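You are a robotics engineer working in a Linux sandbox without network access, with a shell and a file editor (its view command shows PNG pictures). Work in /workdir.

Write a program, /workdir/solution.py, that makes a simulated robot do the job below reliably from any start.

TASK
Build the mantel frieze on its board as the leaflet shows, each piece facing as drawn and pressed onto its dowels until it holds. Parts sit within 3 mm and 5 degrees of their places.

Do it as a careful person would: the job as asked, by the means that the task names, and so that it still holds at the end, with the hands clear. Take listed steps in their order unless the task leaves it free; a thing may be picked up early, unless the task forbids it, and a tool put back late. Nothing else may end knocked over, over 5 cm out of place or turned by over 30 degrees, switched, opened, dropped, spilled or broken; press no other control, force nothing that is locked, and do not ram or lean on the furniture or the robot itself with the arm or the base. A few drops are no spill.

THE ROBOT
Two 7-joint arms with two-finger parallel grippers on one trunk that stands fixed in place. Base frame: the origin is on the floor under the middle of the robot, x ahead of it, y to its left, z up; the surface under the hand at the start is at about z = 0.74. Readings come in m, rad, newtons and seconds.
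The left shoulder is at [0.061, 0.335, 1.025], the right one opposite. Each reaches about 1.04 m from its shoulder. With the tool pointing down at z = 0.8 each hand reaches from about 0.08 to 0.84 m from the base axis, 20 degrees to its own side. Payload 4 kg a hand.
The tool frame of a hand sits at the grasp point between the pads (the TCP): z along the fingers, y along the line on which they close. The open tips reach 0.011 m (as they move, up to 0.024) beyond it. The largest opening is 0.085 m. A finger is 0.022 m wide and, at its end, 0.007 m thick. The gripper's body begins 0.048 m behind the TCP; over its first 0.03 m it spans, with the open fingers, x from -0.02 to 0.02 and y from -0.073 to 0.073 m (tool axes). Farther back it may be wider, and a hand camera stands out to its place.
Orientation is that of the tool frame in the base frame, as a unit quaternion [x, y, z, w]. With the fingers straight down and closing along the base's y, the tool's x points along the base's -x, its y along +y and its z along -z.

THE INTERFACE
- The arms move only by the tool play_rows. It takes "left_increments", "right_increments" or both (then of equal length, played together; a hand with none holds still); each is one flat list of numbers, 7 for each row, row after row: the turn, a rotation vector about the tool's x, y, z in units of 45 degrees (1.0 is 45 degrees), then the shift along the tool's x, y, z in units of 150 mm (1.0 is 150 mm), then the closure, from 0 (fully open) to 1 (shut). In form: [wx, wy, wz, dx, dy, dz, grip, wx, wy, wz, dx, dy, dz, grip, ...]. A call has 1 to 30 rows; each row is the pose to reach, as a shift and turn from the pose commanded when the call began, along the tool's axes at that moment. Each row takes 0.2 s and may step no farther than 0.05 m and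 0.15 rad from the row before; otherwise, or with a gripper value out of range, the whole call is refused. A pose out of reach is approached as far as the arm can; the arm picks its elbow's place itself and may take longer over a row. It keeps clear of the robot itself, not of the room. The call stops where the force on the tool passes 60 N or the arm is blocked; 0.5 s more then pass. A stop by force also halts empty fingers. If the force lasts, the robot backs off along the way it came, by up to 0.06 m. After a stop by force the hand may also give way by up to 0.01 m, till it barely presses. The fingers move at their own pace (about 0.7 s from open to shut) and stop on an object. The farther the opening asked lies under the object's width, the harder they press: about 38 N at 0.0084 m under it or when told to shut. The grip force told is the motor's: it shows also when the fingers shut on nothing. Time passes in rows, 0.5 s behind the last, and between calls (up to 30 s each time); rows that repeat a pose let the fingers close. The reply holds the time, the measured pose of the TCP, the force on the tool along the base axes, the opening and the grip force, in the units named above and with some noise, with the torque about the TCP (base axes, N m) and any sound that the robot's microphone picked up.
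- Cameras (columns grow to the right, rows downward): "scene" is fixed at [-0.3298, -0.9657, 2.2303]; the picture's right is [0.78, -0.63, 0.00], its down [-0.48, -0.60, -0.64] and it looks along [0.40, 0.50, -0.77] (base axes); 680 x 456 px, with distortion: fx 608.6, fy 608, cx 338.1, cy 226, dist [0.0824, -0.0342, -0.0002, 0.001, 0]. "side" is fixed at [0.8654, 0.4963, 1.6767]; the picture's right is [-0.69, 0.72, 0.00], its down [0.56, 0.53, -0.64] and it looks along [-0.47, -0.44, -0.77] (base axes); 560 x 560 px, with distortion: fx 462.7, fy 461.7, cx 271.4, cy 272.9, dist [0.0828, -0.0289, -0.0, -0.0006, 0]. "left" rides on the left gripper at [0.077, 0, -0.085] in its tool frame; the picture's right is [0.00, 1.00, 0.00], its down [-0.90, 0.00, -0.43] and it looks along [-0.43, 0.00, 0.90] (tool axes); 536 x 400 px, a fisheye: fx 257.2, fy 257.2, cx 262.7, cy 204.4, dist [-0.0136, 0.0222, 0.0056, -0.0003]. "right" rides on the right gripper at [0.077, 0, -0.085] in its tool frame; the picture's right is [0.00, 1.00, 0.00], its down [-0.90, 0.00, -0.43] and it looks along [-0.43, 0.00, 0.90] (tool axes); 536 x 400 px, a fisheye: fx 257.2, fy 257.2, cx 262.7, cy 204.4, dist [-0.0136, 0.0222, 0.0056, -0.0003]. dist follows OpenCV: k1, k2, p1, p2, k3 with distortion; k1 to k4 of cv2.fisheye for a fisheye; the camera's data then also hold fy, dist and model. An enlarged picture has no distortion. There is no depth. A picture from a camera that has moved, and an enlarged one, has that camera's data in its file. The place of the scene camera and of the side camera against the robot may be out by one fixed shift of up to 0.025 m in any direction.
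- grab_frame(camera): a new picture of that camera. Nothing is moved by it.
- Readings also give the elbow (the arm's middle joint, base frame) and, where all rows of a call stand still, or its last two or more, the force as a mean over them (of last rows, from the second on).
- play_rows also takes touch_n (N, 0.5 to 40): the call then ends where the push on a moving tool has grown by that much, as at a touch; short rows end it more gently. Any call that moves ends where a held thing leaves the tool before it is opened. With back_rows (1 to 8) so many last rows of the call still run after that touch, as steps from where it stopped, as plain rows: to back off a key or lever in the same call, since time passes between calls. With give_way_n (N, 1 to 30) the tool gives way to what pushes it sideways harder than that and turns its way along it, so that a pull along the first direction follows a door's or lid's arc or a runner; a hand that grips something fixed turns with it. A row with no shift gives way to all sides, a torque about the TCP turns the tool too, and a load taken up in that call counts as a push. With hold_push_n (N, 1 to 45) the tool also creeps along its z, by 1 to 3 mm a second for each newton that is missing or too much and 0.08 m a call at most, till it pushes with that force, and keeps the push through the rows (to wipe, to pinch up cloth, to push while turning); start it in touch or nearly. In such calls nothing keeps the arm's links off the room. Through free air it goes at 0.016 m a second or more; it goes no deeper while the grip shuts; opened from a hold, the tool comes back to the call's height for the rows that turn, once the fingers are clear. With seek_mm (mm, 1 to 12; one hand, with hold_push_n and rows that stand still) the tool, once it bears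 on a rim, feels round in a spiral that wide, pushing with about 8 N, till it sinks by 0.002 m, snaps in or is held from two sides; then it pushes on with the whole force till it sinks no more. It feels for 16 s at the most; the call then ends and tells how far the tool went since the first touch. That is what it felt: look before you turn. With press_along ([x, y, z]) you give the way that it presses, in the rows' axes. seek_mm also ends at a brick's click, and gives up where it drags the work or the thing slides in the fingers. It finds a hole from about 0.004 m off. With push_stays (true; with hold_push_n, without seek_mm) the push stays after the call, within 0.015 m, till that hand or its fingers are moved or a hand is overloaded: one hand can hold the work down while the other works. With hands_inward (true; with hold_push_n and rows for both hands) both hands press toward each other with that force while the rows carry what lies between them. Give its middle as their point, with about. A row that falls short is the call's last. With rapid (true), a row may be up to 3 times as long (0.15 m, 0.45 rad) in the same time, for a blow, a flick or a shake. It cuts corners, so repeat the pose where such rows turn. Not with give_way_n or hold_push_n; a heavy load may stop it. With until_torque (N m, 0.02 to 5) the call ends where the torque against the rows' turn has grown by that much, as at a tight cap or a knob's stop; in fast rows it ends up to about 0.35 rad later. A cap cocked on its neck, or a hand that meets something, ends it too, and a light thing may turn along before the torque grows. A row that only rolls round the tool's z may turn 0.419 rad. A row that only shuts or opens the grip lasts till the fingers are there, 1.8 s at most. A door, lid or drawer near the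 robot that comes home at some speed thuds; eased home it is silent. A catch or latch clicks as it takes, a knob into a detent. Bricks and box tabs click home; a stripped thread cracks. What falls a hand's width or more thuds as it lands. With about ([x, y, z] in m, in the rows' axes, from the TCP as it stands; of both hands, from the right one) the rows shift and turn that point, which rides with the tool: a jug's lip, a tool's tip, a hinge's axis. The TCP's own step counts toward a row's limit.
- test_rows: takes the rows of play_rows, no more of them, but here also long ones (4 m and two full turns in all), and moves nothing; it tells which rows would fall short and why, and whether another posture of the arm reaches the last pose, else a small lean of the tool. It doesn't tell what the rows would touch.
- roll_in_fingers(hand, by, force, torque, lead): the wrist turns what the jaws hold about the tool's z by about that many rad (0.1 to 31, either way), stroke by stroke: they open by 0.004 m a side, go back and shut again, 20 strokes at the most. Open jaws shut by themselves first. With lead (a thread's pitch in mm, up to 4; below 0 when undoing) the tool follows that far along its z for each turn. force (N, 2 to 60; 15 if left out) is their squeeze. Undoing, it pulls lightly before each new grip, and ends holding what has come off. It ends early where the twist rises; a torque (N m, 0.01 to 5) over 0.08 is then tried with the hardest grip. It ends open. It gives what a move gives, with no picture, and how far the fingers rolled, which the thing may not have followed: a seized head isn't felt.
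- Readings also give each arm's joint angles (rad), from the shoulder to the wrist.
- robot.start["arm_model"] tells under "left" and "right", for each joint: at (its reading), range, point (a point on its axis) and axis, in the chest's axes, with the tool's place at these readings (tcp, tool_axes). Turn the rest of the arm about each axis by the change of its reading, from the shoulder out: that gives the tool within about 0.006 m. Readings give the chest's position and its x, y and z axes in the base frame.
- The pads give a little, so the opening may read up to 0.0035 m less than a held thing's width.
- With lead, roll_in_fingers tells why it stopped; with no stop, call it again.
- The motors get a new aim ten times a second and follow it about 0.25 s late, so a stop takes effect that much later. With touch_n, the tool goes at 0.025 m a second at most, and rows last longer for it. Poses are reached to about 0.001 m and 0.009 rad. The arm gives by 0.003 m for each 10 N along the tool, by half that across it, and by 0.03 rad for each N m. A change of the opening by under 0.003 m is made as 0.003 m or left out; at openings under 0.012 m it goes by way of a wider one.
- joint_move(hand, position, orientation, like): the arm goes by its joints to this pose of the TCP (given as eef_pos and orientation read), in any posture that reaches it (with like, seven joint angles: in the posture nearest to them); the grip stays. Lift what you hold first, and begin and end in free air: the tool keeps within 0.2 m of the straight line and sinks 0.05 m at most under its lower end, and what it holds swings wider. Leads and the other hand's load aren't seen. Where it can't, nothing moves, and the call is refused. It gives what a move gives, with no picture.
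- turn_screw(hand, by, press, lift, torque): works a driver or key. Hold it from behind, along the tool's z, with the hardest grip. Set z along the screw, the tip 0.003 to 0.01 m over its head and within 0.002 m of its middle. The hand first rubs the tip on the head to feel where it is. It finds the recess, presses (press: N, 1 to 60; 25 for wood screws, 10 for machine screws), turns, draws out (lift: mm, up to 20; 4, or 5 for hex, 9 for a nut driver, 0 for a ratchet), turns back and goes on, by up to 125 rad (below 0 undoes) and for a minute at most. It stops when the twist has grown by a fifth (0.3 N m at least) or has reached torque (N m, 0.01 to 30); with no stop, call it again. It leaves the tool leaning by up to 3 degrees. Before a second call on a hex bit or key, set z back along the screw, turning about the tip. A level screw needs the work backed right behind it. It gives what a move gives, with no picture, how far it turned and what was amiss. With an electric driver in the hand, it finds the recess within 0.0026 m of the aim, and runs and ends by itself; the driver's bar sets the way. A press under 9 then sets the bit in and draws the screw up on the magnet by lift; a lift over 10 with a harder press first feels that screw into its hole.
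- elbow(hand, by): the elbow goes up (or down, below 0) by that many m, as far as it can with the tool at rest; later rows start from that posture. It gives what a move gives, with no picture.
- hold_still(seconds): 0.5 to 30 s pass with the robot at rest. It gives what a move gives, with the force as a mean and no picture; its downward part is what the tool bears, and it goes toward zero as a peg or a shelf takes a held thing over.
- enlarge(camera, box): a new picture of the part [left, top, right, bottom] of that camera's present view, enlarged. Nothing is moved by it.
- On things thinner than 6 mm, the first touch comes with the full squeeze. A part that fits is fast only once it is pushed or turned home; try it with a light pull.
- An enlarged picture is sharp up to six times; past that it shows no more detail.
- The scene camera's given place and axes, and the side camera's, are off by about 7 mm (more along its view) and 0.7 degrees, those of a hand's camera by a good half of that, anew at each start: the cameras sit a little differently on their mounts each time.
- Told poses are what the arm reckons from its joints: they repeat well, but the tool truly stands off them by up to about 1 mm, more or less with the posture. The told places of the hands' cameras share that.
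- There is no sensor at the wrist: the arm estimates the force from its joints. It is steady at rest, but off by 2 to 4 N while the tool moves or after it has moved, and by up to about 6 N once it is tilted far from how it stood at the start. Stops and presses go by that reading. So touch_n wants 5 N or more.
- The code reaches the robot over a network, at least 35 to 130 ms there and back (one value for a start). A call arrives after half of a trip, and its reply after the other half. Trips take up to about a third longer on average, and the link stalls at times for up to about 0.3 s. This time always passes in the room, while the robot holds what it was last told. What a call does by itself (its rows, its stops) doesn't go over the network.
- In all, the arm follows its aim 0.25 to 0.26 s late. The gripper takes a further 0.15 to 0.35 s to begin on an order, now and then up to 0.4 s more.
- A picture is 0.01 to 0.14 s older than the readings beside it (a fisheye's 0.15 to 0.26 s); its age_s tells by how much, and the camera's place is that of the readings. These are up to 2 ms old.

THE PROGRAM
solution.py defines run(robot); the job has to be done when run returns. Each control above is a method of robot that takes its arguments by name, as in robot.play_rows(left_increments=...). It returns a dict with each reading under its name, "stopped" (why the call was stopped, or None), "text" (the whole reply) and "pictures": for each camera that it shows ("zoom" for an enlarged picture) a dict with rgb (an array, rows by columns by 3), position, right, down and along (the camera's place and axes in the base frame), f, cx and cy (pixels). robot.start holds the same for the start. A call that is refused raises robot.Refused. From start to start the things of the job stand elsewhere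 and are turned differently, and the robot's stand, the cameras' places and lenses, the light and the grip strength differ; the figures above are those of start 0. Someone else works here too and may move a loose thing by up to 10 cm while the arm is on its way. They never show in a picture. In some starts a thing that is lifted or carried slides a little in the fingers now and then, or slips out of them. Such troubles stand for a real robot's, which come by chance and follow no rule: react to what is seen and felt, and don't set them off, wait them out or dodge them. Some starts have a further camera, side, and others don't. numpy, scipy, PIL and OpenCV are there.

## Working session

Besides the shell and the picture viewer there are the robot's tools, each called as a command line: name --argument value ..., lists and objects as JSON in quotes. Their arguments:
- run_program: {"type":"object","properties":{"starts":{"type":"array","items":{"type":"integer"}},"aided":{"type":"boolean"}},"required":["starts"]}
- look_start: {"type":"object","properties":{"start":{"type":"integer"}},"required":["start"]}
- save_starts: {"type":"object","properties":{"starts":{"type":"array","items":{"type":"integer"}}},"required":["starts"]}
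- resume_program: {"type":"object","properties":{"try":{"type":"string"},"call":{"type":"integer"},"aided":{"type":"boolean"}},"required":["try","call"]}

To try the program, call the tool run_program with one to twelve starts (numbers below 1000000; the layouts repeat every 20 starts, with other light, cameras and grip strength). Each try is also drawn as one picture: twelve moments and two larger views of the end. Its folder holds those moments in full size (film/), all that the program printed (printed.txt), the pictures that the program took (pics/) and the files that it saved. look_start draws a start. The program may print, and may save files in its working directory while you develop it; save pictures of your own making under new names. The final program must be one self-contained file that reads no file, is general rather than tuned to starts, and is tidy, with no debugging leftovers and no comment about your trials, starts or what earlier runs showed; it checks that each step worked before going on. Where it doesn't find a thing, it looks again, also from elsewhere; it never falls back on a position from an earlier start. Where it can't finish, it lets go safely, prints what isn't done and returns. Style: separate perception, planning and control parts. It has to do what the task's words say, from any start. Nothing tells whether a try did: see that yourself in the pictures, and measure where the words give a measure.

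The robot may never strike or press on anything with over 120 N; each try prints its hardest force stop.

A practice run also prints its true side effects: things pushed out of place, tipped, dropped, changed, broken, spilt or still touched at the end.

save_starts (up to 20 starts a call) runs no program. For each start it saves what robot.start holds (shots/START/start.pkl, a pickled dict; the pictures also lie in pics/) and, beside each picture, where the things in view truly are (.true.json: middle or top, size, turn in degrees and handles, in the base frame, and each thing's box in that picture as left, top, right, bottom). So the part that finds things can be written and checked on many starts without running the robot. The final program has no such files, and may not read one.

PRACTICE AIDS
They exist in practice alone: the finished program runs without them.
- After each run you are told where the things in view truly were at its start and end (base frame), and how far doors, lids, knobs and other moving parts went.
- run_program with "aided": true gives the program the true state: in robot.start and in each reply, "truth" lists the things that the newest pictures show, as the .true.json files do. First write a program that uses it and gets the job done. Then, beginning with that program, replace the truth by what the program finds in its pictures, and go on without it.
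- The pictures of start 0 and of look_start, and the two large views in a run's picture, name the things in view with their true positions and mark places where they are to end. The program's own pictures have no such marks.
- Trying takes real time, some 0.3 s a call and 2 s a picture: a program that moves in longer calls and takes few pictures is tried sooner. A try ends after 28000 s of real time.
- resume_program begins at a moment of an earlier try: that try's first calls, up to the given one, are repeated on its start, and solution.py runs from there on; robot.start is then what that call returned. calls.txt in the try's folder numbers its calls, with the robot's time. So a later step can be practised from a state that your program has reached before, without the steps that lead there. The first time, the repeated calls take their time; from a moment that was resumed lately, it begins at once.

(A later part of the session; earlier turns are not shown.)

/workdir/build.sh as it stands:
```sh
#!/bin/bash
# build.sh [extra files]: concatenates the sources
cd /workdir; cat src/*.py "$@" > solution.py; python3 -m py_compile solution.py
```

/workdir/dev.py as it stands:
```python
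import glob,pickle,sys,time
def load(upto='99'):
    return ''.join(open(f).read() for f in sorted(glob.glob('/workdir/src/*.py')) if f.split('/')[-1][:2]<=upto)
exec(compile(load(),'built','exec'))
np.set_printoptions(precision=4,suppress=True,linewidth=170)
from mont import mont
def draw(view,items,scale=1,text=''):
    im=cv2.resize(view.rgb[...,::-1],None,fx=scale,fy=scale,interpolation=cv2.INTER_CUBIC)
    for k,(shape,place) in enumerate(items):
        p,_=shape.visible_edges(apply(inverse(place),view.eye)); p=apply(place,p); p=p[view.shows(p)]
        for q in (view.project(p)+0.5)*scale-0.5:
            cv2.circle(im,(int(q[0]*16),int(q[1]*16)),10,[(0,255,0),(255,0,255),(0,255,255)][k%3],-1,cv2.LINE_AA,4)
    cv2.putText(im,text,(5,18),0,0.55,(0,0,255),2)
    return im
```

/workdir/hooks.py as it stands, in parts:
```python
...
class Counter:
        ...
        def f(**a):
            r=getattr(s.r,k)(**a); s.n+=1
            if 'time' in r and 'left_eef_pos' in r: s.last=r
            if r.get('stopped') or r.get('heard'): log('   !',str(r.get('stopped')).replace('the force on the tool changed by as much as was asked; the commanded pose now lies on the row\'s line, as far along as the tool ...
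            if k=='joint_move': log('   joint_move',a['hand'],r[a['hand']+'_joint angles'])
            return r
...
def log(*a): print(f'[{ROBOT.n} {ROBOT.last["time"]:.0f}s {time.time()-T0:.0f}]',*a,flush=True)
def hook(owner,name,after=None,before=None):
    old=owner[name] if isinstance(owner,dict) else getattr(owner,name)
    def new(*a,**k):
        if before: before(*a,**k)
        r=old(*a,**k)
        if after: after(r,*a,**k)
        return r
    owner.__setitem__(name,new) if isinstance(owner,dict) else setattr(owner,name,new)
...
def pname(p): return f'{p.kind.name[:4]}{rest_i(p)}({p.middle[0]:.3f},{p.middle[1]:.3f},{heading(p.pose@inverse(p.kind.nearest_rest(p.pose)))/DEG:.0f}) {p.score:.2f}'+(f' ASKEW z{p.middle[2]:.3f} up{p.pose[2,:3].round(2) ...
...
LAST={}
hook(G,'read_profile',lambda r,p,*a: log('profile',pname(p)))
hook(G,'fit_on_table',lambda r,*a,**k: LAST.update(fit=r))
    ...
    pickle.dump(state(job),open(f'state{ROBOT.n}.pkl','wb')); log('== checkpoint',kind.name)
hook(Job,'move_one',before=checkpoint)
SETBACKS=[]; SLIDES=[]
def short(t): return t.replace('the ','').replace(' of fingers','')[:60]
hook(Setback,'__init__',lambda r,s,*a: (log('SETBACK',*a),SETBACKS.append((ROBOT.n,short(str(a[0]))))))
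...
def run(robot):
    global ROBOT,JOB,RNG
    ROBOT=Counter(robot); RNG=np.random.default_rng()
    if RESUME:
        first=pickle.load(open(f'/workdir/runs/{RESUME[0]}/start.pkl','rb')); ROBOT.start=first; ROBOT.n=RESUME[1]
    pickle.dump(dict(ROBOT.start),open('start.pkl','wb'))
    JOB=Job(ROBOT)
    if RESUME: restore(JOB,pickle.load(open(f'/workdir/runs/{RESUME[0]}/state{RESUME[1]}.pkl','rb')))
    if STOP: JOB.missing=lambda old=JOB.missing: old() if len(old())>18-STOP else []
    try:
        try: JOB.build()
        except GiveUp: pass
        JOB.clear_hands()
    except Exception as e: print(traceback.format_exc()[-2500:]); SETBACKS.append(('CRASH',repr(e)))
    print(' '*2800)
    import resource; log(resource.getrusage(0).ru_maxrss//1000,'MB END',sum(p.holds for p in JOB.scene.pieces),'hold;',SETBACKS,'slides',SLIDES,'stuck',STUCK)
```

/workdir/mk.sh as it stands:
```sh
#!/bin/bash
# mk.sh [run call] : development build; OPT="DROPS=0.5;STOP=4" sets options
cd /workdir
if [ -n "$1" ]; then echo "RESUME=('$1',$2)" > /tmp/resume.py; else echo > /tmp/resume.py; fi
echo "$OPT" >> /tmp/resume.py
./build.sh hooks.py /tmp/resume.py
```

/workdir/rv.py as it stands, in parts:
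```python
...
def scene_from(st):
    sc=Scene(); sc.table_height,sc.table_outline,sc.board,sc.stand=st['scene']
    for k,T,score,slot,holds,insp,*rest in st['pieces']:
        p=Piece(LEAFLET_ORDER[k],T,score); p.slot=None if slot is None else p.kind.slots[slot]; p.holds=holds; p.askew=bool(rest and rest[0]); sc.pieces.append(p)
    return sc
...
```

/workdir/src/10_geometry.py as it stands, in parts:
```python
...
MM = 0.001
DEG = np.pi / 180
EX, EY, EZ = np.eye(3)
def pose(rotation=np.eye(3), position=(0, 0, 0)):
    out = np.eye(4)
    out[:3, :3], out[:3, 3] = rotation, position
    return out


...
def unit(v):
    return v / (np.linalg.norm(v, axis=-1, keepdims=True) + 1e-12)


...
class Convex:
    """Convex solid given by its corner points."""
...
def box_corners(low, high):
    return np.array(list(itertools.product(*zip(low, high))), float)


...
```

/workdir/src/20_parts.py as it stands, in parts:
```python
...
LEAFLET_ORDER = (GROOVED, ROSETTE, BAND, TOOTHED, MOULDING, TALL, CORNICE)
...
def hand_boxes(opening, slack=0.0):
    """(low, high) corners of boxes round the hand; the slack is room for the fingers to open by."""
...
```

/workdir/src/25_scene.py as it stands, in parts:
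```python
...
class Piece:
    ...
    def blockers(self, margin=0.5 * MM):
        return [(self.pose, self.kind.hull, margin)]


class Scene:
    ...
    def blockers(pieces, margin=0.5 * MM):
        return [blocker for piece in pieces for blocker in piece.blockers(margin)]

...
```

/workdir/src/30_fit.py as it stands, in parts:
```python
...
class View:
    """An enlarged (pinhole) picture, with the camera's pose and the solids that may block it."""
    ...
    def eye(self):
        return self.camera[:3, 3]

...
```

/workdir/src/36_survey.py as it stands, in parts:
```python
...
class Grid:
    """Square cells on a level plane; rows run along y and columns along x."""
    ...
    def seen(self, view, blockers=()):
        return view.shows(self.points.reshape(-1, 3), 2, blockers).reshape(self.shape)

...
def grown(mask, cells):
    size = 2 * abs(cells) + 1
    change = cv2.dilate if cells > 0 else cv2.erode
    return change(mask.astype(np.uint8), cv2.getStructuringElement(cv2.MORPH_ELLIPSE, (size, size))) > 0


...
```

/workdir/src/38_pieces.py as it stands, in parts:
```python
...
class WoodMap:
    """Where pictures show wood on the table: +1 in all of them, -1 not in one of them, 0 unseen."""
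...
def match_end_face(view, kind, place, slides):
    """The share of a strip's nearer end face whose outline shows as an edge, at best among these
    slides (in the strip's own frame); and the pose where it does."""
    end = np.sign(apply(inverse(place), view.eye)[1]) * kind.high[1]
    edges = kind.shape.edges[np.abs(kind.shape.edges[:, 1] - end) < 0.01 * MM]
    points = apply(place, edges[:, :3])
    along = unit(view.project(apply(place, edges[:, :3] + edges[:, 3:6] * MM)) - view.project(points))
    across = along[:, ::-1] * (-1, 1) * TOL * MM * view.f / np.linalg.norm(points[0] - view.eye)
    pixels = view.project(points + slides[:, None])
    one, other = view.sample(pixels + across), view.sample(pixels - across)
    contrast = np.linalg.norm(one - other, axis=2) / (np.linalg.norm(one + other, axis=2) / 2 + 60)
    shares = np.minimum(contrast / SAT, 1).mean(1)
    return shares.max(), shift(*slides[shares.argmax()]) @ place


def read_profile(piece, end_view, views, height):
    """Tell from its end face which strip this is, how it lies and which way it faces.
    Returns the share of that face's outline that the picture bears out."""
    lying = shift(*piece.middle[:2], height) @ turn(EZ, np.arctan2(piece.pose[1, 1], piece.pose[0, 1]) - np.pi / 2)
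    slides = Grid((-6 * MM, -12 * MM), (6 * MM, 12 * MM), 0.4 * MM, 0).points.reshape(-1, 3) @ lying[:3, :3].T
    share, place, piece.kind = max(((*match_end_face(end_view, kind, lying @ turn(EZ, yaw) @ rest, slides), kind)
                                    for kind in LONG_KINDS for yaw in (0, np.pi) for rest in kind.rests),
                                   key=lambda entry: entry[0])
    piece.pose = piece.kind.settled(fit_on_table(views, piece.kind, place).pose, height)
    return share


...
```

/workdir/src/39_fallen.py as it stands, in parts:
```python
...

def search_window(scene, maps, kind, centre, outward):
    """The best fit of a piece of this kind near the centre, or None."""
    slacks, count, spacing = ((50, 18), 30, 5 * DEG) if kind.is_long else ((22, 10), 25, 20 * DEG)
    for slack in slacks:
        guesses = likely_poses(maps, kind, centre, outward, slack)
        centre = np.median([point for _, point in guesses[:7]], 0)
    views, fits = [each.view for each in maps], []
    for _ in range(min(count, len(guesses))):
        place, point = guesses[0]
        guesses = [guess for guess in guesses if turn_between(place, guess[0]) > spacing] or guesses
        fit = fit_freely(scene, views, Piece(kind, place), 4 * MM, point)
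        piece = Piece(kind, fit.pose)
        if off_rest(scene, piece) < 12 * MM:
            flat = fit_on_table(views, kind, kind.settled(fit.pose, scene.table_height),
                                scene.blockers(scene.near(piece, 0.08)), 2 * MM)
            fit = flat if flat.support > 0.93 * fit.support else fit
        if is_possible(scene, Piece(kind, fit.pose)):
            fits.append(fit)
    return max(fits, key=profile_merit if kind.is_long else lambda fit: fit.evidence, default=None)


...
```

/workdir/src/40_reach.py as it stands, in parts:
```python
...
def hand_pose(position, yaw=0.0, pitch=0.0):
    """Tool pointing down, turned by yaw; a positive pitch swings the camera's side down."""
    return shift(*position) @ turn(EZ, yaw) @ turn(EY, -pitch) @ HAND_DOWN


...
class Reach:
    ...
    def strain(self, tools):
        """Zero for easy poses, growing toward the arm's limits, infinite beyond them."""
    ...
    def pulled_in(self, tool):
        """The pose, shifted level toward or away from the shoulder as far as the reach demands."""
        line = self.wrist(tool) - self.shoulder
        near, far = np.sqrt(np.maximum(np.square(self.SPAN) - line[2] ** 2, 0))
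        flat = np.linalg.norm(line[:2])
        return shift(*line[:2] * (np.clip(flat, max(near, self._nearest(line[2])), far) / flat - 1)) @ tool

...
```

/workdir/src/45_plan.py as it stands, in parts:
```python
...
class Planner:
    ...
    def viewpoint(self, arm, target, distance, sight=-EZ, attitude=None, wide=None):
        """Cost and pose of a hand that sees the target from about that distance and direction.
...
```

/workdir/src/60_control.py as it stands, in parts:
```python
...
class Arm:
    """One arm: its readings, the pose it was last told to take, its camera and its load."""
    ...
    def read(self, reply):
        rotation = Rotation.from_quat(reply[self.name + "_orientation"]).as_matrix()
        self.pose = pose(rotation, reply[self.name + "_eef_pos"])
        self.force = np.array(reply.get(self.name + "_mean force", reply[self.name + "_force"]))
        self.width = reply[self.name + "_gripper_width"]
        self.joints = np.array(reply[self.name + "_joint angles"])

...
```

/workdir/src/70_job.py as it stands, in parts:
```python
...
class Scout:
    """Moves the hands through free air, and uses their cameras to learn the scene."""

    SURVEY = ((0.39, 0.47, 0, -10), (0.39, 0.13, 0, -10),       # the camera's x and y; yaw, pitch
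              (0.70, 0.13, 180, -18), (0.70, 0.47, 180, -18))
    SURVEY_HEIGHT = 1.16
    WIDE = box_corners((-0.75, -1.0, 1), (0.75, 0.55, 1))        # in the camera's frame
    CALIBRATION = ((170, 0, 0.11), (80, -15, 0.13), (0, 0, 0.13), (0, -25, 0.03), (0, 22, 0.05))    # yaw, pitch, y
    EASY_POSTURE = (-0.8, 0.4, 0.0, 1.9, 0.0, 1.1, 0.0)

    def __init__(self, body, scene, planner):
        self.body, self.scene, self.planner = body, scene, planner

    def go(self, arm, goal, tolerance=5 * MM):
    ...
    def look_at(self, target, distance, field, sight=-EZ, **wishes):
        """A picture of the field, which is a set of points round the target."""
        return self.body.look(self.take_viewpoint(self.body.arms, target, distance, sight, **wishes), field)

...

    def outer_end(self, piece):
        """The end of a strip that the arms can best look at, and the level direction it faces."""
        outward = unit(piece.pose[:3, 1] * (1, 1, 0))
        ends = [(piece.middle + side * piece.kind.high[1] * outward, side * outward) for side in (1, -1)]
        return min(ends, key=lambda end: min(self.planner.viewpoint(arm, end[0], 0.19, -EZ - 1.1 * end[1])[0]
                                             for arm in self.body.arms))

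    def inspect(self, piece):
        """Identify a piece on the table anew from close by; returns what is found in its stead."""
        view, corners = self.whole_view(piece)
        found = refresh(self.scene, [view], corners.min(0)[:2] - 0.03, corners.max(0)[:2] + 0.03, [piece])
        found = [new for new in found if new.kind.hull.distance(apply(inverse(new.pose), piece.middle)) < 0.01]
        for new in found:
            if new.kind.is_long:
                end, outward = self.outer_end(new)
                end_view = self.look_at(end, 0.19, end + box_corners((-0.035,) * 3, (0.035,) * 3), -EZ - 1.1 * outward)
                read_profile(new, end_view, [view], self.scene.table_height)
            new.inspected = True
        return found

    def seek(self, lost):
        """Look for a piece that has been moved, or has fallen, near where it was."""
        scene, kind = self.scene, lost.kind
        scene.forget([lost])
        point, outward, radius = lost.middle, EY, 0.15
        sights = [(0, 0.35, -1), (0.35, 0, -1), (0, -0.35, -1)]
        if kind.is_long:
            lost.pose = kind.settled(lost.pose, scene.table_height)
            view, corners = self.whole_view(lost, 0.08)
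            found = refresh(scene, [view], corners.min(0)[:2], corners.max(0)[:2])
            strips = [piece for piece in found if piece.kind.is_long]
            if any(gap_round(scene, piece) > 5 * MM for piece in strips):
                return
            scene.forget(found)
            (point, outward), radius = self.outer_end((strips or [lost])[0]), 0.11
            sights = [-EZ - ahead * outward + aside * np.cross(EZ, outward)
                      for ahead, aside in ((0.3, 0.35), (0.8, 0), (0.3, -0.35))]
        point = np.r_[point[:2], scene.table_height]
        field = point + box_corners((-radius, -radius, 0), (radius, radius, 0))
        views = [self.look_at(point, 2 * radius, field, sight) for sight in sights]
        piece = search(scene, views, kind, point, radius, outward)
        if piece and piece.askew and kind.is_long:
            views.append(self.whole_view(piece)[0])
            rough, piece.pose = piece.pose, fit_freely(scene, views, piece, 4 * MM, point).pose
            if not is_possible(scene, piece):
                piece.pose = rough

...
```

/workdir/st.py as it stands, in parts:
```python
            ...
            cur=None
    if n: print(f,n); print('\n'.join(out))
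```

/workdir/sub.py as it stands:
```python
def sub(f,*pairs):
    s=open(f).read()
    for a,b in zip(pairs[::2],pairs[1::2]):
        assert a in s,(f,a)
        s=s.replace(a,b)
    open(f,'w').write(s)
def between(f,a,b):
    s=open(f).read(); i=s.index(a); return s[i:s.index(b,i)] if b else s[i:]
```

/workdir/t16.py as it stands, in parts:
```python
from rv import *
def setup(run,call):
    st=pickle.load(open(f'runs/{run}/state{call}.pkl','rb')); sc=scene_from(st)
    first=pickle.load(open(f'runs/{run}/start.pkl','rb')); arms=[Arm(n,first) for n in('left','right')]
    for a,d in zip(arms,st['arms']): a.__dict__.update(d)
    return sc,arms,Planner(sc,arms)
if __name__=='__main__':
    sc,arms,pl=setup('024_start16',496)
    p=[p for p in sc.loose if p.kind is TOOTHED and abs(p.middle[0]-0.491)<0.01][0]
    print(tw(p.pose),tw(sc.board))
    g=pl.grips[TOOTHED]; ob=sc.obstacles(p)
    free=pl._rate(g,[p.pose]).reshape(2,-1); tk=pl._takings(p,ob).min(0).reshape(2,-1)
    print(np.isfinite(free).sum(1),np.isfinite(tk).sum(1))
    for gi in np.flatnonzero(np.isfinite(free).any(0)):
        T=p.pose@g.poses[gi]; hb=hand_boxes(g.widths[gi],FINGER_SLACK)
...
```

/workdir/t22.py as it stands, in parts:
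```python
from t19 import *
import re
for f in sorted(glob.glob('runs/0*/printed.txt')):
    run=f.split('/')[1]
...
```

```bash
cd /workdir; cat > ed1.py <<'EOF'
from sub import *
sub('src/38_pieces.py','TOL * MM','0.4 * MM','contrast / SAT','contrast / 0.07')
sub('src/39_fallen.py','''    return max(fits, key=profile_merit if kind.is_long else lambda fit: fit.evidence, default=None)
''','''    return max(fits, key=lambda fit: strip_merit(views, kind, fit) if kind.is_long else fit.evidence, default=None)
''','''def search_window(''','''def strip_merit(views, kind, fit):
    """How well the pictures bear out the fit of a strip, above all at its end face."""
    slides = np.array(list(itertools.product(np.arange(-3, 4) * 0.5 * MM, repeat=3)))
    return np.mean([match_end_face(view, kind, fit.pose, slides)[0] for view in views]) + 0.3 * fit.support


def search_window(''')
sub('src/70_job.py',between('src/70_job.py','    def outer_end','    def inspect'),'''    def ends(self, piece):
        """A strip's ends, each with the level direction it faces; first the one that is easier to look at."""
        outward = unit(piece.pose[:3, 1] * (1, 1, 0))
        ends = [(piece.middle + side * piece.kind.high[1] * outward, side * outward) for side in (1, -1)]
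        return sorted(ends, key=lambda end: min(self.planner.viewpoint(arm, end[0], 0.19, -EZ - 1.1 * end[1])[0]
                                                for arm in self.body.arms))

''','''            if new.kind.is_long:
                end, outward = self.outer_end(new)
                end_view = self.look_at(end, 0.19, end + box_corners((-0.035,) * 3, (0.035,) * 3), -EZ - 1.1 * outward)
                read_profile(new, end_view, [view], self.scene.table_height)
''','''            for end, outward in self.ends(new) if new.kind.is_long else ():
                end_view = self.look_at(end, 0.19, end + box_corners((-0.035,) * 3, (0.035,) * 3), -EZ - 1.1 * outward)
                if read_profile(new, end_view, [view], self.scene.table_height) > 0.9:
                    break
''','self.outer_end((strips or [lost])[0]), 0.11','self.ends((strips or [lost])[0])[0], 0.11')
sub('hooks.py',"log('profile',pname(p))","log('profile',pname(p),f'share {r:.2f}')")
EOF
python3 ed1.py; cat t19.py; time python3 t22.py 2>&1 | grep -A1 "dark\|roun\|corn\|None" | cut -c1-200
```

```text
from t16 import *
import dev
def trial(run,calls,kind,pt,out,show=True):
    R=load_run(run); V=[view_from(R[c]) for c in calls]; sc=scene_from(R[calls[-1]]['state']); sc.forget([p for p in sc.loose if p.kind is kind and kind.is_long])
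    L=[]; o=dev.fit_freely
    def ff(*a):
        r=o(*a); L.append((f'{profile_merit(r):.2f} {r.support:.2f}',tw(r.pose),'from',tw(a[2].pose),bool(is_possible(sc,Piece(kind,r.pose))))); return r
    dev.fit_freely=ff; t=time.time()
    p=find_fallen(sc,V,kind,np.array(pt),np.array(out,float)); dev.fit_freely=o
    print("     ",calls,p and (tw(p.pose),round(float(p.score),3)),f'{time.time()-t:.0f}s'); [print('   ',*l) for l in sorted(L)[::-1][:6 if show else 0]]
    return V,sc,p
if __name__=='__main__':
    trial('024_start14',[326,328,331],BAND,(0.558,0.214,.74),(0,1,0))
021_start11 dark0(0.386,0.024,-0) 0.56 |  0.77 0.558 385.7 24.3 740.8 -0.0 0.2 -0.0
FileNotFoundError(2, 'No such file or directory')
021_start11 dark0(0.386,0.024,-0) 0.57 ASKEW z0.752 up[-0. -0.  1.] |  0.77 0.566 385.6 24.4 741.2 -0.1 0.2 -0.0
FileNotFoundError(2, 'No such file or directory')
021_start11 dark0(0.385,0.024,-0) 0.65 |  0.69 0.653 385.6 24.5 739.4 0.2 -1.6 -0.1
FileNotFoundError(2, 'No such file or directory')
--
021_start7 None |  0.22 0.011 538.9 66.5 782.1 -107.7 2.5 -142.9
NameError("name 'profile_merit' is not defined")
021_start7 None |  0.33 0.037 532.7 -119.7 787.3 -73.7 -9.9 -1.6
NameError("name 'profile_merit' is not defined")
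021_start9 roun0(0.378,0.066,0) 0.38 |  0.79 0.378 378.9 66.0 739.9 0.0 -1.7 0.2
NameError("name 'profile_merit' is not defined")
021_start9 roun0(0.378,0.066,0) 0.32 |  0.78 0.322 378.3 66.0 739.9 0.0 -0.0 0.2
NameError("name 'profile_merit' is not defined")
021_start9 roun0(0.378,0.066,0) 0.34 |  0.81 0.336 378.4 66.2 739.8 0.1 -0.3 0.2
NameError("name 'profile_merit' is not defined")
023_start9 roun2(0.382,0.066,-0) 0.36 ASKEW z0.750 up[ 0.72  0.   -0.69] |  0.59 0.357 391.6 66.4 759.1 0.2 -134.0 -0.2
NameError("name 'profile_merit' is not defined")
023_start9 roun1(0.378,0.066,-171) 0.47 ASKEW z0.752 up[-0.01  0.   -1.  ] |  0.69 0.474 377.8 65.7 765.1 179.9 0.2 -0.8
NameError("name 'profile_merit' is not defined")
023_start9 roun2(0.378,0.066,163) 0.42 ASKEW z0.753 up[ 0.  0. -1.] |  0.69 0.418 377.9 65.8 765.9 180.0 0.2 0.3
NameError("name 'profile_merit' is not defined")
--
024_start14 dark1(0.552,-0.008,-20) 0.21 ASKEW z0.781 up[-0.95  0.02 -0.32] |  0.44 0.210 542.1 -4.1 784.9 20.2 107.2 -13.0
NameError("name 'profile_merit' is not defined")
024_start14 dark0(0.512,-0.006,-0) 0.28 ASKEW z0.750 up[ 0.   -0.01  1.  ] |  0.49 0.279 512.1 -6.5 739.1 -0.3 -0.1 -0.1
NameError("name 'profile_merit' is not defined")
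--
025_start15 dark1(0.514,-0.050,180) 0.38 ASKEW z0.764 up[ 0.9   0.   -0.44] |  0.84 0.376 523.4 -50.3 768.7 0.1 -116.3 -0.1
NameError("name 'profile_merit' is not defined")
025_start15 dark1(0.513,-0.050,-180) 0.38 ASKEW z0.763 up[ 0.92 -0.   -0.39] |  0.79 0.376 522.7 -50.0 767.5 0.1 -113.0 0.1
NameError("name 'profile_merit' is not defined")
025_start15 None |  0.15 -0.016 522.1 -90.2 800.4 -31.1 127.7 11.2
NameError("name 'profile_merit' is not defined")
026_start20 None |  None
NameError("name 'profile_merit' is not defined")
026_start20 None |  None
NameError("name 'profile_merit' is not defined")
026_start20 None |  None
NameError("name 'profile_merit' is not defined")
026_start21 None |  None
NameError("name 'profile_merit' is not defined")
026_start21 None |  None
NameError("name 'profile_merit' is not defined")
026_start21 dark0(0.361,0.075,-179) 0.85 |  0.84 0.850 360.8 75.1 740.8 0.0 0.0 -178.6
NameError("name 'profile_merit' is not defined")
026_start22 None |  None
NameError("name 'profile_merit' is not defined")
026_start22 None |  0.38 0.062 583.9 -53.5 778.5 -105.8 27.0 -115.4
NameError("name 'profile_merit' is not defined")
real	9m22.258s
user	11m7.185s
sys	0m9.205s
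```

```bash
cd /workdir; sed -i "s/f'{profile_merit(r):.2f} /f'/" t19.py; for r in 026_start20 026_start22; do grep -v '^ *$' runs/$r/printed.txt | grep "refresh\|SEARCH\|profile\|SETBACK\|checkpoint" | awk '/SEARCH/{for(i=1;i<=4;i++) if(!(p[(NR-5+i)%5] in d)){print p[(NR-5+i)%5]; d[p[(NR-5+i)%5]]}; print; d[$0]} {p[NR%5]=$0}' | cut -c1-220 | head -24; grep refresh runs/$r/printed.txt | head -1 | cut -c1-200; done
```

```text
[146 323s 170] == checkpoint grooved block
[172 401s 202] refresh [0, 3, 1, 4, 1, 3, 1] 
[180 424s 210] refresh [0, 3, 1, 4, 1, 3, 1] 
[180 424s 280] refresh [0, 3, 1, 4, 1, 3, 1] 
[180 424s 280] SEARCH [176, 178, 180] 0 (0.56, 0.119, 0.74) (0.0, 1.0, 0.0) -> None
[194 490s 296] refresh [0, 3, 1, 4, 1, 3, 1] 
[194 490s 369] refresh [0, 3, 1, 4, 1, 3, 1] 
[194 490s 369] SEARCH [184, 189, 194] 0 (0.56, -0.051, 0.74) (0.0, 1.0, 0.0) -> None
[200 530s 380] refresh [0, 3, 1, 4, 1, 4, 1] tall1(0.593,-0.343,-108) 0.17
[200 530s 463] refresh [0, 3, 1, 4, 1, 4, 1] tall1(0.593,-0.343,-108) 0.17
[200 530s 463] SEARCH [196, 198, 200] 0 (0.559, -0.221, 0.74) (0.0, 1.0, 0.0) -> None
[53 145s 92] refresh [3, 3, 1, 4, 1, 3, 1] corn0(0.419,-0.049,0) 1.10, roun0(0.363,-0.044,1) 0.60, dark0(0.313,-0.101,-176) 0.64, groo0(0.431,0.452,-134) 0.38, groo0(0.503,0.300,-50) 0.52, groo0(0.641
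[109 254s 138] == checkpoint grooved block
[113 266s 144] refresh [2, 3, 1, 4, 1, 3, 1] groo0(0.692,0.363,-49) 0.58
[115 271s 146] SETBACK the grooved block is not where it was
[121 281s 151] refresh [2, 3, 1, 4, 1, 3, 1] groo0(0.748,0.349,-49) 0.58
[121 281s 151] SEARCH [117, 119, 121] 0 (0.692, 0.363, 0.739) (0.0, 1.0, 0.0) -> None
[665 1281s 638] == checkpoint tall block
[692 1365s 673] refresh [0, 0, 0, 0, 0, 0, 1] 
[700 1391s 681] refresh [0, 0, 0, 0, 0, 0, 1] 
[700 1391s 720] refresh [0, 0, 0, 0, 0, 0, 1] 
[700 1391s 720] SEARCH [696, 698, 700] 5 (0.56, 0.119, 0.739) (0.0, 1.0, 0.0) -> None
[714 1456s 737] refresh [0, 0, 0, 0, 0, 0, 1] 
[714 1456s 772] refresh [0, 0, 0, 0, 0, 0, 1] 
[714 1456s 772] SEARCH [704, 709, 714] 5 (0.56, -0.051, 0.739) (0.0, 1.0, 0.0) -> None
[720 1497s 783] refresh [0, 0, 0, 0, 0, 1, 1] tall1(0.592,-0.327,70) 0.16
[720 1497s 783] SEARCH [716, 718, 720] 5 (0.559, -0.221, 0.739) (0.0, 1.0, 0.0) -> None
[53 148s 93] refresh [4, 3, 1, 4, 1, 3, 1] corn0(0.405,-0.066,-0) 1.34, roun0(0.365,-0.050,-0) 0.67, dark0(0.322,-0.084,179) 0.70, groo0(0.452,0.289,83) 0.54, groo0(0.642,0.472,-105) 0.52, groo0(0.692
```

```bash
cd /workdir; cat > t29.py <<'EOF'
from rv import *
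def survey(run,first=0):
    V=[]; f=open(f'runs/{run}/views.pkl','rb')
    while f.peek(1) and len(V)<first+20: V.append(pickle.load(f))
    st=V[-1]['state']; arms={a['name']:a for a in st['arms']}; out=[]
    for d in V[first:first+8]:
        a=arms[d['arm']]; o=[x for x in d['state']['arms'] if x['name']!=d['arm']][0]; me=[x for x in d['state']['arms'] if x['name']==d['arm']][0]
        bl=[(d['tool'],Convex(box_corners(*b)),4*MM) for b in hand_boxes(me['width'])[:7]]+[(o['pose'],Convex(box_corners(*b)),4*MM) for b in hand_boxes(o['width'])]
        v=View(dict(rgb=cv2.imdecode(d['jpg'],1),f=d['f'],cx=d['cx'],cy=d['cy']),d['tool']@a['mount'],bl); v.warmth-=a['table_warmth']; v.tool=d['tool']; out.append(v)
    return out,scene_from(st)
if __name__=='__main__':
    ims=[]
    for run in sys.argv[1:]:
        V,sc=survey(run); w=WoodMap(V,sc,(0.2,-0.66),(0.9,0.66))
        im=(np.minimum(w.seen.sum(0),3)*60).astype(np.uint8); im=np.dstack([im]*3); im[w.field>0]=(0,0,255)
        ims.append(np.ascontiguousarray(im.transpose(1,0,2)[::-1,::-1])); print([v.eye.round(2) for v in V])
    top=np.hstack(ims); low=np.hstack([v.rgb[:400,:440,::-1] for v in V[4:]]); W=max(top.shape[1],low.shape[1])
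    cv2.imwrite('v/a.png',np.vstack([np.pad(x,((0,0),(0,W-x.shape[1]),(0,0))) for x in (top,low)]))
EOF
python3 t29.py 026_start20 026_start22
```

```text
[array([0.39, 0.47, 1.16]), array([0.39, 0.13, 1.16]), array([0.7 , 0.13, 1.16]), array([0.7 , 0.47, 1.16]), array([ 0.39, -0.47,  1.16]), array([ 0.39, -0.13,  1.16]), array([ 0.7 , -0.13,  1.16]), array([ 0.7 , -0.47,  1.16])]
[array([0.39, 0.47, 1.15]), array([0.39, 0.13, 1.15]), array([0.7 , 0.13, 1.15]), array([0.7 , 0.47, 1.15]), array([ 0.39, -0.47,  1.17]), array([ 0.39, -0.13,  1.17]), array([ 0.7 , -0.13,  1.16]), array([ 0.7 , -0.47,  1.17])]
```

View /workdir/v/a.png

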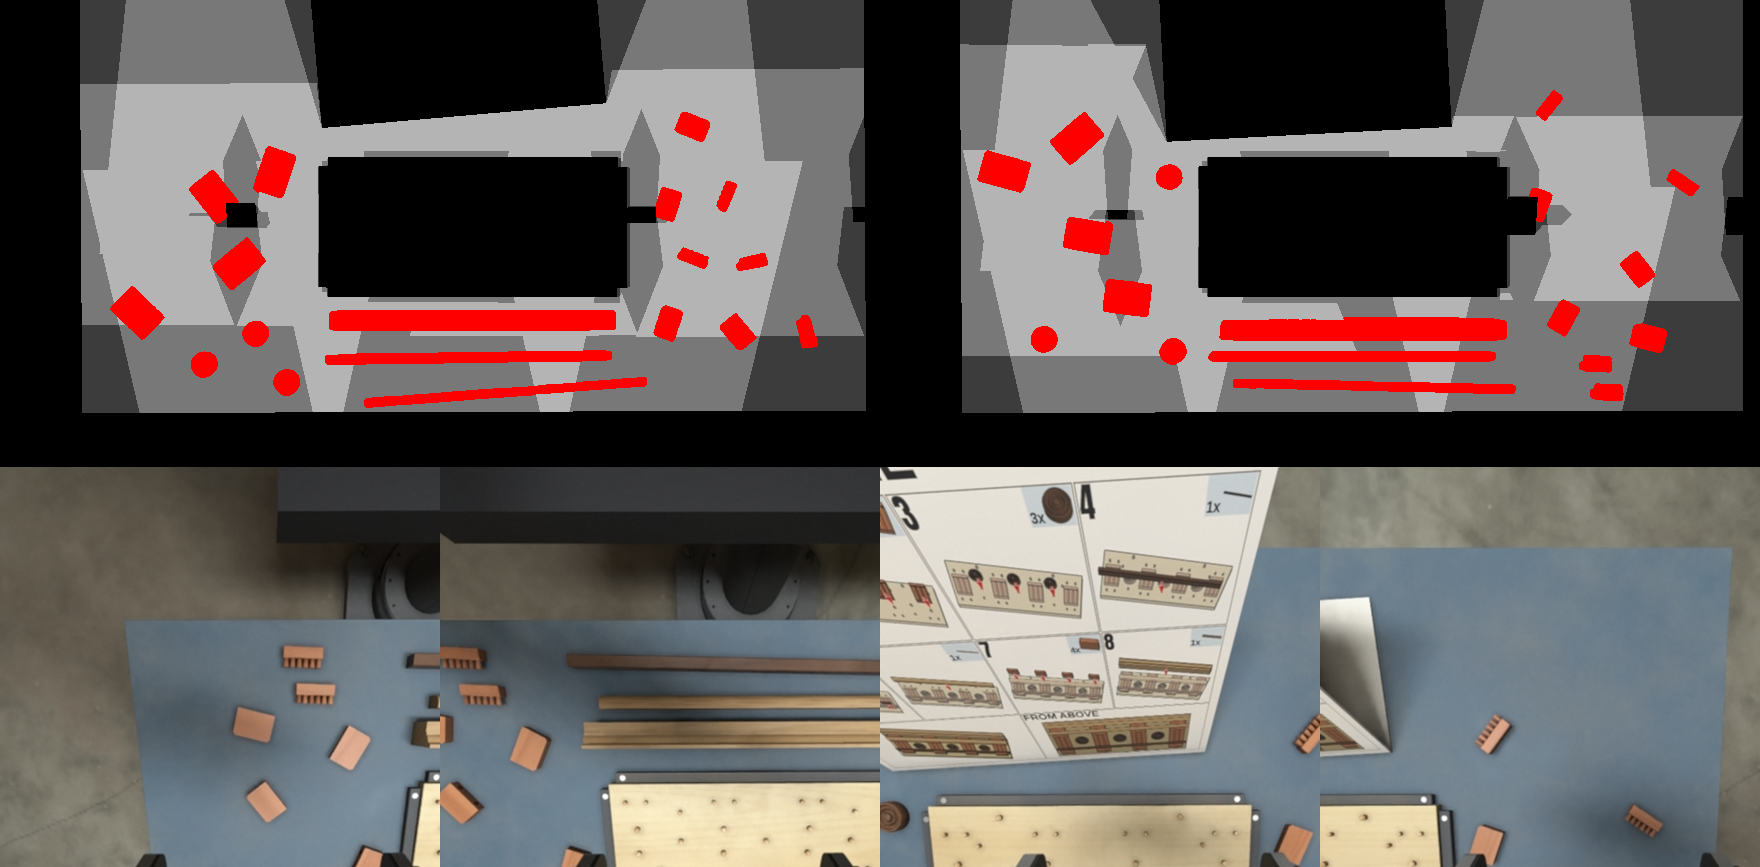

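```bash
cd /workdir; cat > t30.py <<'EOF'
from t29 import *
import copy
V,sc=survey('026_start22'); first=pickle.load(open('runs/026_start22/start.pkl','rb')); arms=[Arm(n,first) for n in('left','right')]
ims=[]
for S in [Scout.SURVEY,((0.44, 0.47, 0, -10), (0.44, 0.13, 0, -10),(0.68, 0.13, 180, -18), (0.68, 0.47, 180, -18)),((0.43, 0.47, 0, -5), (0.43, 0.13, 0, -5),(0.69, 0.13, 180, -15), (0.69, 0.47, 180, -15))]:
    g=Grid((0.15,-0.75),(0.95,0.75),0.003,0.745); tot=0
    for arm,v0 in zip(arms,(V[0],V[4])):
        for x,y,yaw,pitch in S:
            tool = hand_pose((0, 0, 0), yaw * DEG, pitch * DEG)
            tool[:3, 3] = np.array((x, y * arm.side, 1.16)) - (tool @ arm.mount)[:3, 3]
            t2=arm.reach.pulled_in(tool); print(f'{np.linalg.norm(t2[:3,3]-tool[:3,3]):.3f}/{arm.reach.strain(t2):.1f}',end=' ')
            v=copy.copy(v0); v.camera=t2@arm.mount; v.blockers=arm.blockers(t2,4*MM,7)
            tot=tot+grown(g.seen(v),-13)*1
    print(); im=(np.minimum(tot,3)*70).astype(np.uint8); im[::33]=128; im[:,::33]=128; ims.append(im.T[::-1,::-1])
cv2.imwrite('v/a.png',np.hstack(ims))
EOF
python3 t30.py
```

```text
0.000/0.4 0.000/0.0 0.000/0.0 0.000/0.0 0.000/0.4 0.000/0.0 0.000/0.0 0.000/0.0 
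0.000/0.4 0.000/0.0 0.000/0.0 0.000/0.0 0.000/0.4 0.000/0.0 0.000/0.0 0.000/0.0 
0.000/0.4 0.000/0.0 0.000/0.0 0.000/0.0 0.000/0.4 0.000/0.0 0.000/0.0 0.000/0.0 
```

View /workdir/v/a.png

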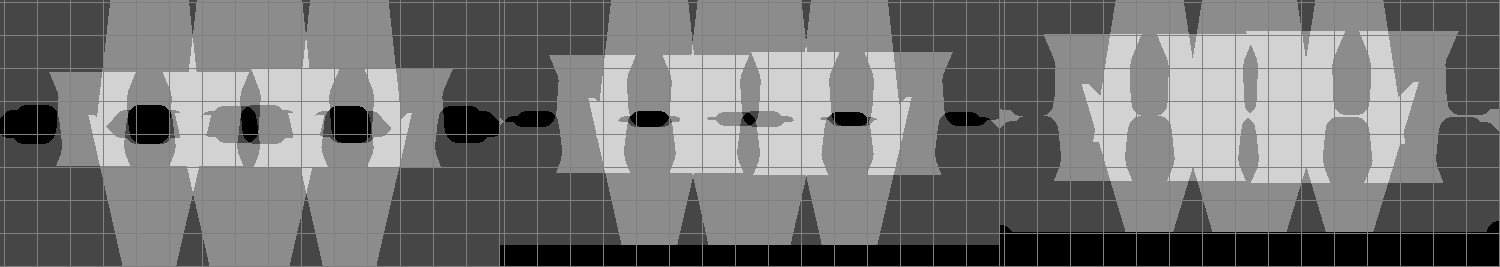

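```bash
cd /workdir; python3 - <<'EOF'
import re
s=open('t30.py').read()
a=s.index('for S in'); b=s.index(':\n',a)
s=s[:a]+"for S in [((0.39, 0.47, 0, -7), (0.39, 0.20, 0, -7),(0.68, 0.11, 180, -14), (0.68, 0.50, 180, -14)),((0.40, 0.47, 0, -8), (0.40, 0.13, 0, -8),(0.67, 0.13, 180, -12), (0.67, 0.47, 180, -12)),((0.40, 0.47, 0, -8), (0.40, 0.18, 0, -8),(0.67, 0.10, 180, -12), (0.67, 0.50, 180, -12))]"+s[b:]
open('t30.py','w').write(s)
EOF
python3 t30.py
```

```text
0.000/0.4 0.000/0.0 0.000/0.0 0.000/0.0 0.000/0.4 0.000/0.0 0.000/0.0 0.000/0.0 
0.000/0.4 0.000/0.0 0.000/0.0 0.000/0.0 0.000/0.4 0.000/0.0 0.000/0.0 0.000/0.0 
0.000/0.4 0.000/0.0 0.000/0.0 0.000/0.0 0.000/0.4 0.000/0.0 0.000/0.0 0.000/0.0 
```

View /workdir/v/a.png

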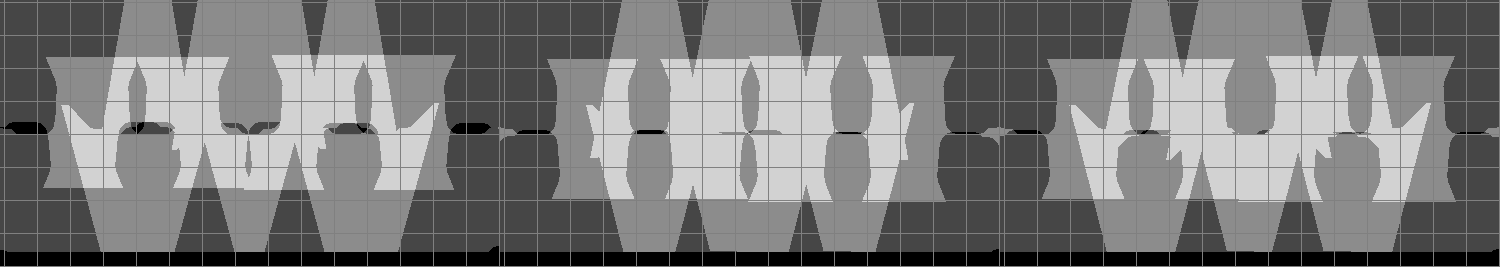

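```bash
cd /workdir; cat > ed1.py <<'EOF'
from sub import *
sub('src/70_job.py',between('src/70_job.py','    SURVEY = ','    SURVEY_HEIGHT'),'''    SURVEY = ((0.40, 0.47, 0, -8), (0.40, 0.18, 0, -8),         # the camera's x and y; yaw, pitch
              (0.66, 0.10, 180, -12), (0.66, 0.50, 180, -12))
''')
sub('hooks.py',"hook(Job,'move_one',before=checkpoint)","hook(Job,'move_one',before=checkpoint)\nhook(Scout,'take_bearings',lambda r,s,*a: SETBACKS.append(''.join(str(sum(p.kind is k for p in s.scene.loose)) for k in LEAFLET_ORDER)))\nhook(Scout,'survey_again',lambda r,s,*a: SETBACKS.append((ROBOT.n,'survey')))")
sub('hooks.py',"print(' '*2800)","print('\\n'*2800)")
EOF
python3 ed1.py; ./mk.sh
```

```text
(no output)
```

run_program --starts '[41,24,25,28]'

```text
start 41: the program ran to its end; ended at 1396 s after 727 calls; force stops 0; side effects: none; picture: runs/027_start41/film.png
truly, at the start (base frame, m): grooved block middle [0.501, 0.646, 0.748], turned -91.0 degrees; grooved block middle [0.55, 0.392, 0.748], turned -90.0 degrees; grooved block middle [0.738, 0.544, 0.748], turned 102.0 degrees; grooved block middle [0.745, 0.384, 0.748], turned -132.0 degrees; round rosette middle [0.409, 0.365, 0.747], turned 1.0 degrees; round rosette middle [0.654, 0.441, 0.747], turned -125.0 degrees; round rosette middle [0.6, 0.576, 0.747], turned 9.0 degrees; dark flat band middle [0.36, 0.075, 0.751], turned -89.0 degrees; toothed strip middle [0.581, -0.319, 0.748], turned 64.0 degrees; toothed strip middle [0.7, -0.191, 0.748], turned -123.0 degrees; toothed strip middle [0.427, -0.397, 0.748], turned -28.0 degrees; toothed strip middle [0.631, -0.171, 0.748], turned 6.0 degrees; rounded moulding middle [0.408, 0.08, 0.753], turned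 -91.0 degrees; tall block middle [0.574, -0.157, 0.747], turned -105.0 degrees; tall block middle [0.511, -0.21, 0.747], turned 176.0 degrees; tall block middle [0.504, -0.365, 0.747], turned 48.0 degrees
truly, at the end (base frame, m): grooved block middle [0.602, -0.081, 0.767], turned -90.0 degrees; grooved block middle [0.602, 0.279, 0.767], turned -90.0 degrees; grooved block middle [0.602, 0.039, 0.767], turned -90.0 degrees; grooved block middle [0.602, 0.159, 0.767], turned -90.0 degrees; round rosette middle [0.602, -0.021, 0.765], turned 40.0 degrees; round rosette middle [0.602, 0.099, 0.765], turned -131.0 degrees; round rosette middle [0.602, 0.219, 0.765], turned 36.0 degrees; dark flat band middle [0.559, 0.099, 0.769], turned -90.0 degrees; toothed strip middle [0.54, -0.081, 0.766], turned -90.0 degrees; toothed strip middle [0.54, 0.039, 0.766], turned -90.0 degrees; toothed strip middle [0.54, 0.279, 0.766], turned -90.0 degrees; toothed strip middle [0.54, 0.159, 0.766], turned -90.0 degrees; rounded moulding middle [0.646, 0.099, 0.771], turned -90.0 degrees; tall block middle [0.661, -0.08, 0.775], turned -90.0 degrees; tall block middle [0.661, 0.16, 0.775], turned 90.0 degrees; tall block middle [0.661, 0.28, 0.775], turned 90.0 degrees



























































































































































































































































































































































































































































































































































































































































































































































































































































































































































































































































































































































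





















































































































































































































































































































































































































































































































































































































































































































































































































































































































































































































































































































































































































































































































































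[727 1396s 692] 399 MB END 18 hold; ['4314141'] slides [507] stuck [389, 420, 628]

start 24: the program ran to its end; ended at 1420 s after 746 calls; force stops 0; side effects: none; picture: runs/027_start24/film.png
truly, at the start (base frame, m): grooved block middle [0.343, 0.519, 0.748], turned 97.0 degrees; grooved block middle [0.445, 0.338, 0.748], turned -151.0 degrees; grooved block middle [0.463, 0.498, 0.748], turned 151.0 degrees; grooved block middle [0.689, 0.288, 0.748], turned -66.0 degrees; round rosette middle [0.332, 0.282, 0.747], turned 106.0 degrees; round rosette middle [0.559, 0.33, 0.747], turned 1.0 degrees; round rosette middle [0.634, 0.453, 0.747], turned -140.0 degrees; dark flat band middle [0.306, 0.012, 0.751], turned -87.0 degrees; toothed strip middle [0.386, -0.387, 0.748], turned 137.0 degrees; toothed strip middle [0.566, -0.321, 0.748], turned 69.0 degrees; toothed strip middle [0.366, -0.501, 0.748], turned -167.0 degrees; toothed strip middle [0.667, -0.296, 0.748], turned -27.0 degrees; rounded moulding middle [0.363, -0.001, 0.753], turned -90.0 degrees; tall block middle [0.481, -0.356, 0.747], turned -144.0 degrees; tall block middle [0.356, -0.306, 0.747], turned 105.0 degrees; tall block middle [0.573, -0.447, 0.747], turned 60.0 degrees
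truly, at the end (base frame, m): grooved block middle [0.552, -0.06, 0.767], turned -90.0 degrees; grooved block middle [0.552, 0.18, 0.767], turned -90.0 degrees; grooved block middle [0.552, 0.06, 0.767], turned -90.0 degrees; grooved block middle [0.552, -0.18, 0.767], turned -90.0 degrees; round rosette middle [0.552, -0.12, 0.765], turned 136.0 degrees; round rosette middle [0.552, 0.12, 0.765], turned 35.0 degrees; round rosette middle [0.552, 0.0, 0.765], turned -137.0 degrees; dark flat band middle [0.509, 0.0, 0.769], turned 90.0 degrees; toothed strip middle [0.49, 0.18, 0.766], turned -90.0 degrees; toothed strip middle [0.49, -0.06, 0.766], turned -90.0 degrees; toothed strip middle [0.49, 0.06, 0.766], turned -90.0 degrees; toothed strip middle [0.49, -0.18, 0.766], turned -90.0 degrees; rounded moulding middle [0.596, 0.0, 0.771], turned -90.0 degrees; tall block middle [0.611, -0.18, 0.775], turned 90.0 degrees; tall block middle [0.611, 0.18, 0.775], turned 90.0 degrees; tall block middle [0.611, 0.06, 0.775], turned 90.0 degrees
























































































































































































































































































































































































































































































































































































































































































































































































































































































































































































































































































































































































































































































































































































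



















































































































































































































































































































































































































































































































































































































































































































































































































































































































































































































































































[746 1420s 701] 400 MB END 18 hold; ['4314141', (591, 'tall block slipped out')] slides [99, 130, 512, 631] stuck [259]

start 25: the program ran to its end; ended at 1440 s after 771 calls; force stops 0; side effects: none; picture: runs/027_start25/film.png
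truly, at the start (base frame, m): grooved block middle [0.747, 0.282, 0.748], turned -104.0 degrees; grooved block middle [0.397, 0.438, 0.748], turned 137.0 degrees; grooved block middle [0.44, 0.294, 0.748], turned -109.0 degrees; grooved block middle [0.547, 0.474, 0.748], turned 141.0 degrees; round rosette middle [0.283, 0.28, 0.747], turned -55.0 degrees; round rosette middle [0.3, 0.365, 0.747], turned 135.0 degrees; round rosette middle [0.707, 0.4, 0.747], turned 140.0 degrees; dark flat band middle [0.332, -0.018, 0.751], turned -90.0 degrees; toothed strip middle [0.375, -0.262, 0.748], turned 103.0 degrees; toothed strip middle [0.509, -0.332, 0.748], turned -89.0 degrees; toothed strip middle [0.562, -0.365, 0.748], turned 167.0 degrees; toothed strip middle [0.414, -0.497, 0.748], turned -168.0 degrees; rounded moulding middle [0.366, 0.0, 0.753], turned -90.0 degrees; tall block middle [0.488, -0.474, 0.747], turned -69.0 degrees; tall block middle [0.334, -0.336, 0.747], turned 133.0 degrees; tall block middle [0.718, -0.4, 0.747], turned 177.0 degrees
truly, at the end (base frame, m): grooved block middle [0.552, -0.181, 0.767], turned -90.0 degrees; grooved block middle [0.552, 0.059, 0.767], turned -90.0 degrees; grooved block middle [0.552, 0.179, 0.767], turned -90.0 degrees; grooved block middle [0.552, -0.061, 0.767], turned -90.0 degrees; round rosette middle [0.552, -0.121, 0.765], turned -17.0 degrees; round rosette middle [0.552, -0.001, 0.765], turned 166.0 degrees; round rosette middle [0.552, 0.119, 0.765], turned 168.0 degrees; dark flat band middle [0.509, -0.001, 0.769], turned -90.0 degrees; toothed strip middle [0.49, 0.179, 0.766], turned -90.0 degrees; toothed strip middle [0.49, 0.059, 0.766], turned -90.0 degrees; toothed strip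 middle [0.49, -0.061, 0.766], turned -90.0 degrees; toothed strip middle [0.49, -0.181, 0.766], turned -90.0 degrees; rounded moulding middle [0.596, -0.001, 0.771], turned -90.0 degrees; tall block middle [0.611, -0.061, 0.775], turned -90.0 degrees; tall block middle [0.611, 0.179, 0.775], turned 90.0 degrees; tall block middle [0.611, -0.181, 0.775], turned 90.0 degrees







































































































































































































































































































































































































































































































































































































































































































































































































































































































































































































































































































































































































































































































































































































































































































































































































































































































































































































































































































































































































































































































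









































































































































































































































































































































































































[771 1440s 741] 400 MB END 18 hold; ['4314141'] slides [578, 685] stuck [486, 707]

start 28: the program ran to its end; ended at 1430 s after 766 calls; force stops 0; side effects: none; picture: runs/027_start28/film.png
truly, at the start (base frame, m): grooved block middle [0.595, 0.401, 0.748], turned -24.0 degrees; grooved block middle [0.429, 0.41, 0.748], turned -48.0 degrees; grooved block middle [0.65, 0.495, 0.748], turned 106.0 degrees; grooved block middle [0.709, 0.393, 0.748], turned -57.0 degrees; round rosette middle [0.484, 0.613, 0.747], turned -94.0 degrees; round rosette middle [0.408, 0.598, 0.747], turned 118.0 degrees; round rosette middle [0.754, 0.612, 0.747], turned 84.0 degrees; dark flat band middle [0.422, 0.104, 0.751], turned -91.0 degrees; toothed strip middle [0.494, -0.249, 0.748], turned -139.0 degrees; toothed strip middle [0.426, -0.301, 0.748], turned 177.0 degrees; toothed strip middle [0.523, -0.339, 0.748], turned 139.0 degrees; toothed strip middle [0.689, -0.213, 0.748], turned -145.0 degrees; rounded moulding middle [0.464, 0.102, 0.753], turned -92.0 degrees; tall block middle [0.614, -0.343, 0.747], turned 3.0 degrees; tall block middle [0.867, -0.101, 0.747], turned 167.0 degrees; tall block middle [0.559, -0.178, 0.747], turned -72.0 degrees
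truly, at the end (base frame, m): grooved block middle [0.652, 0.16, 0.767], turned -90.0 degrees; grooved block middle [0.652, -0.08, 0.767], turned -90.0 degrees; grooved block middle [0.652, 0.04, 0.767], turned -90.0 degrees; grooved block middle [0.652, 0.28, 0.767], turned -90.0 degrees; round rosette middle [0.652, 0.1, 0.765], turned -96.0 degrees; round rosette middle [0.652, 0.22, 0.765], turned 148.0 degrees; round rosette middle [0.652, -0.02, 0.765], turned -37.0 degrees; dark flat band middle [0.609, 0.1, 0.769], turned -90.0 degrees; toothed strip middle [0.59, 0.04, 0.766], turned -90.0 degrees; toothed strip middle [0.59, -0.08, 0.766], turned -90.0 degrees; toothed strip middle [0.59, 0.16, 0.766], turned -90.0 degrees; toothed strip middle [0.59, 0.28, 0.766], turned -90.0 degrees; rounded moulding middle [0.696, 0.1, 0.771], turned -90.0 degrees; tall block middle [0.711, -0.08, 0.775], turned 90.0 degrees; tall block middle [0.711, 0.04, 0.775], turned -90.0 degrees; tall block middle [0.711, 0.16, 0.775], turned -90.0 degrees























































































































































































































































































































































































































































































































































































































































































































































































































































































































































































































































































































































































































































































































































































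





















































































































































































































































































































































































































































































































































































































































































































































































































































































































































































































































































































[766 1430s 726] 406 MB END 18 hold; ['4324041'] slides [514, 613] stuck [68, 300, 704]
```

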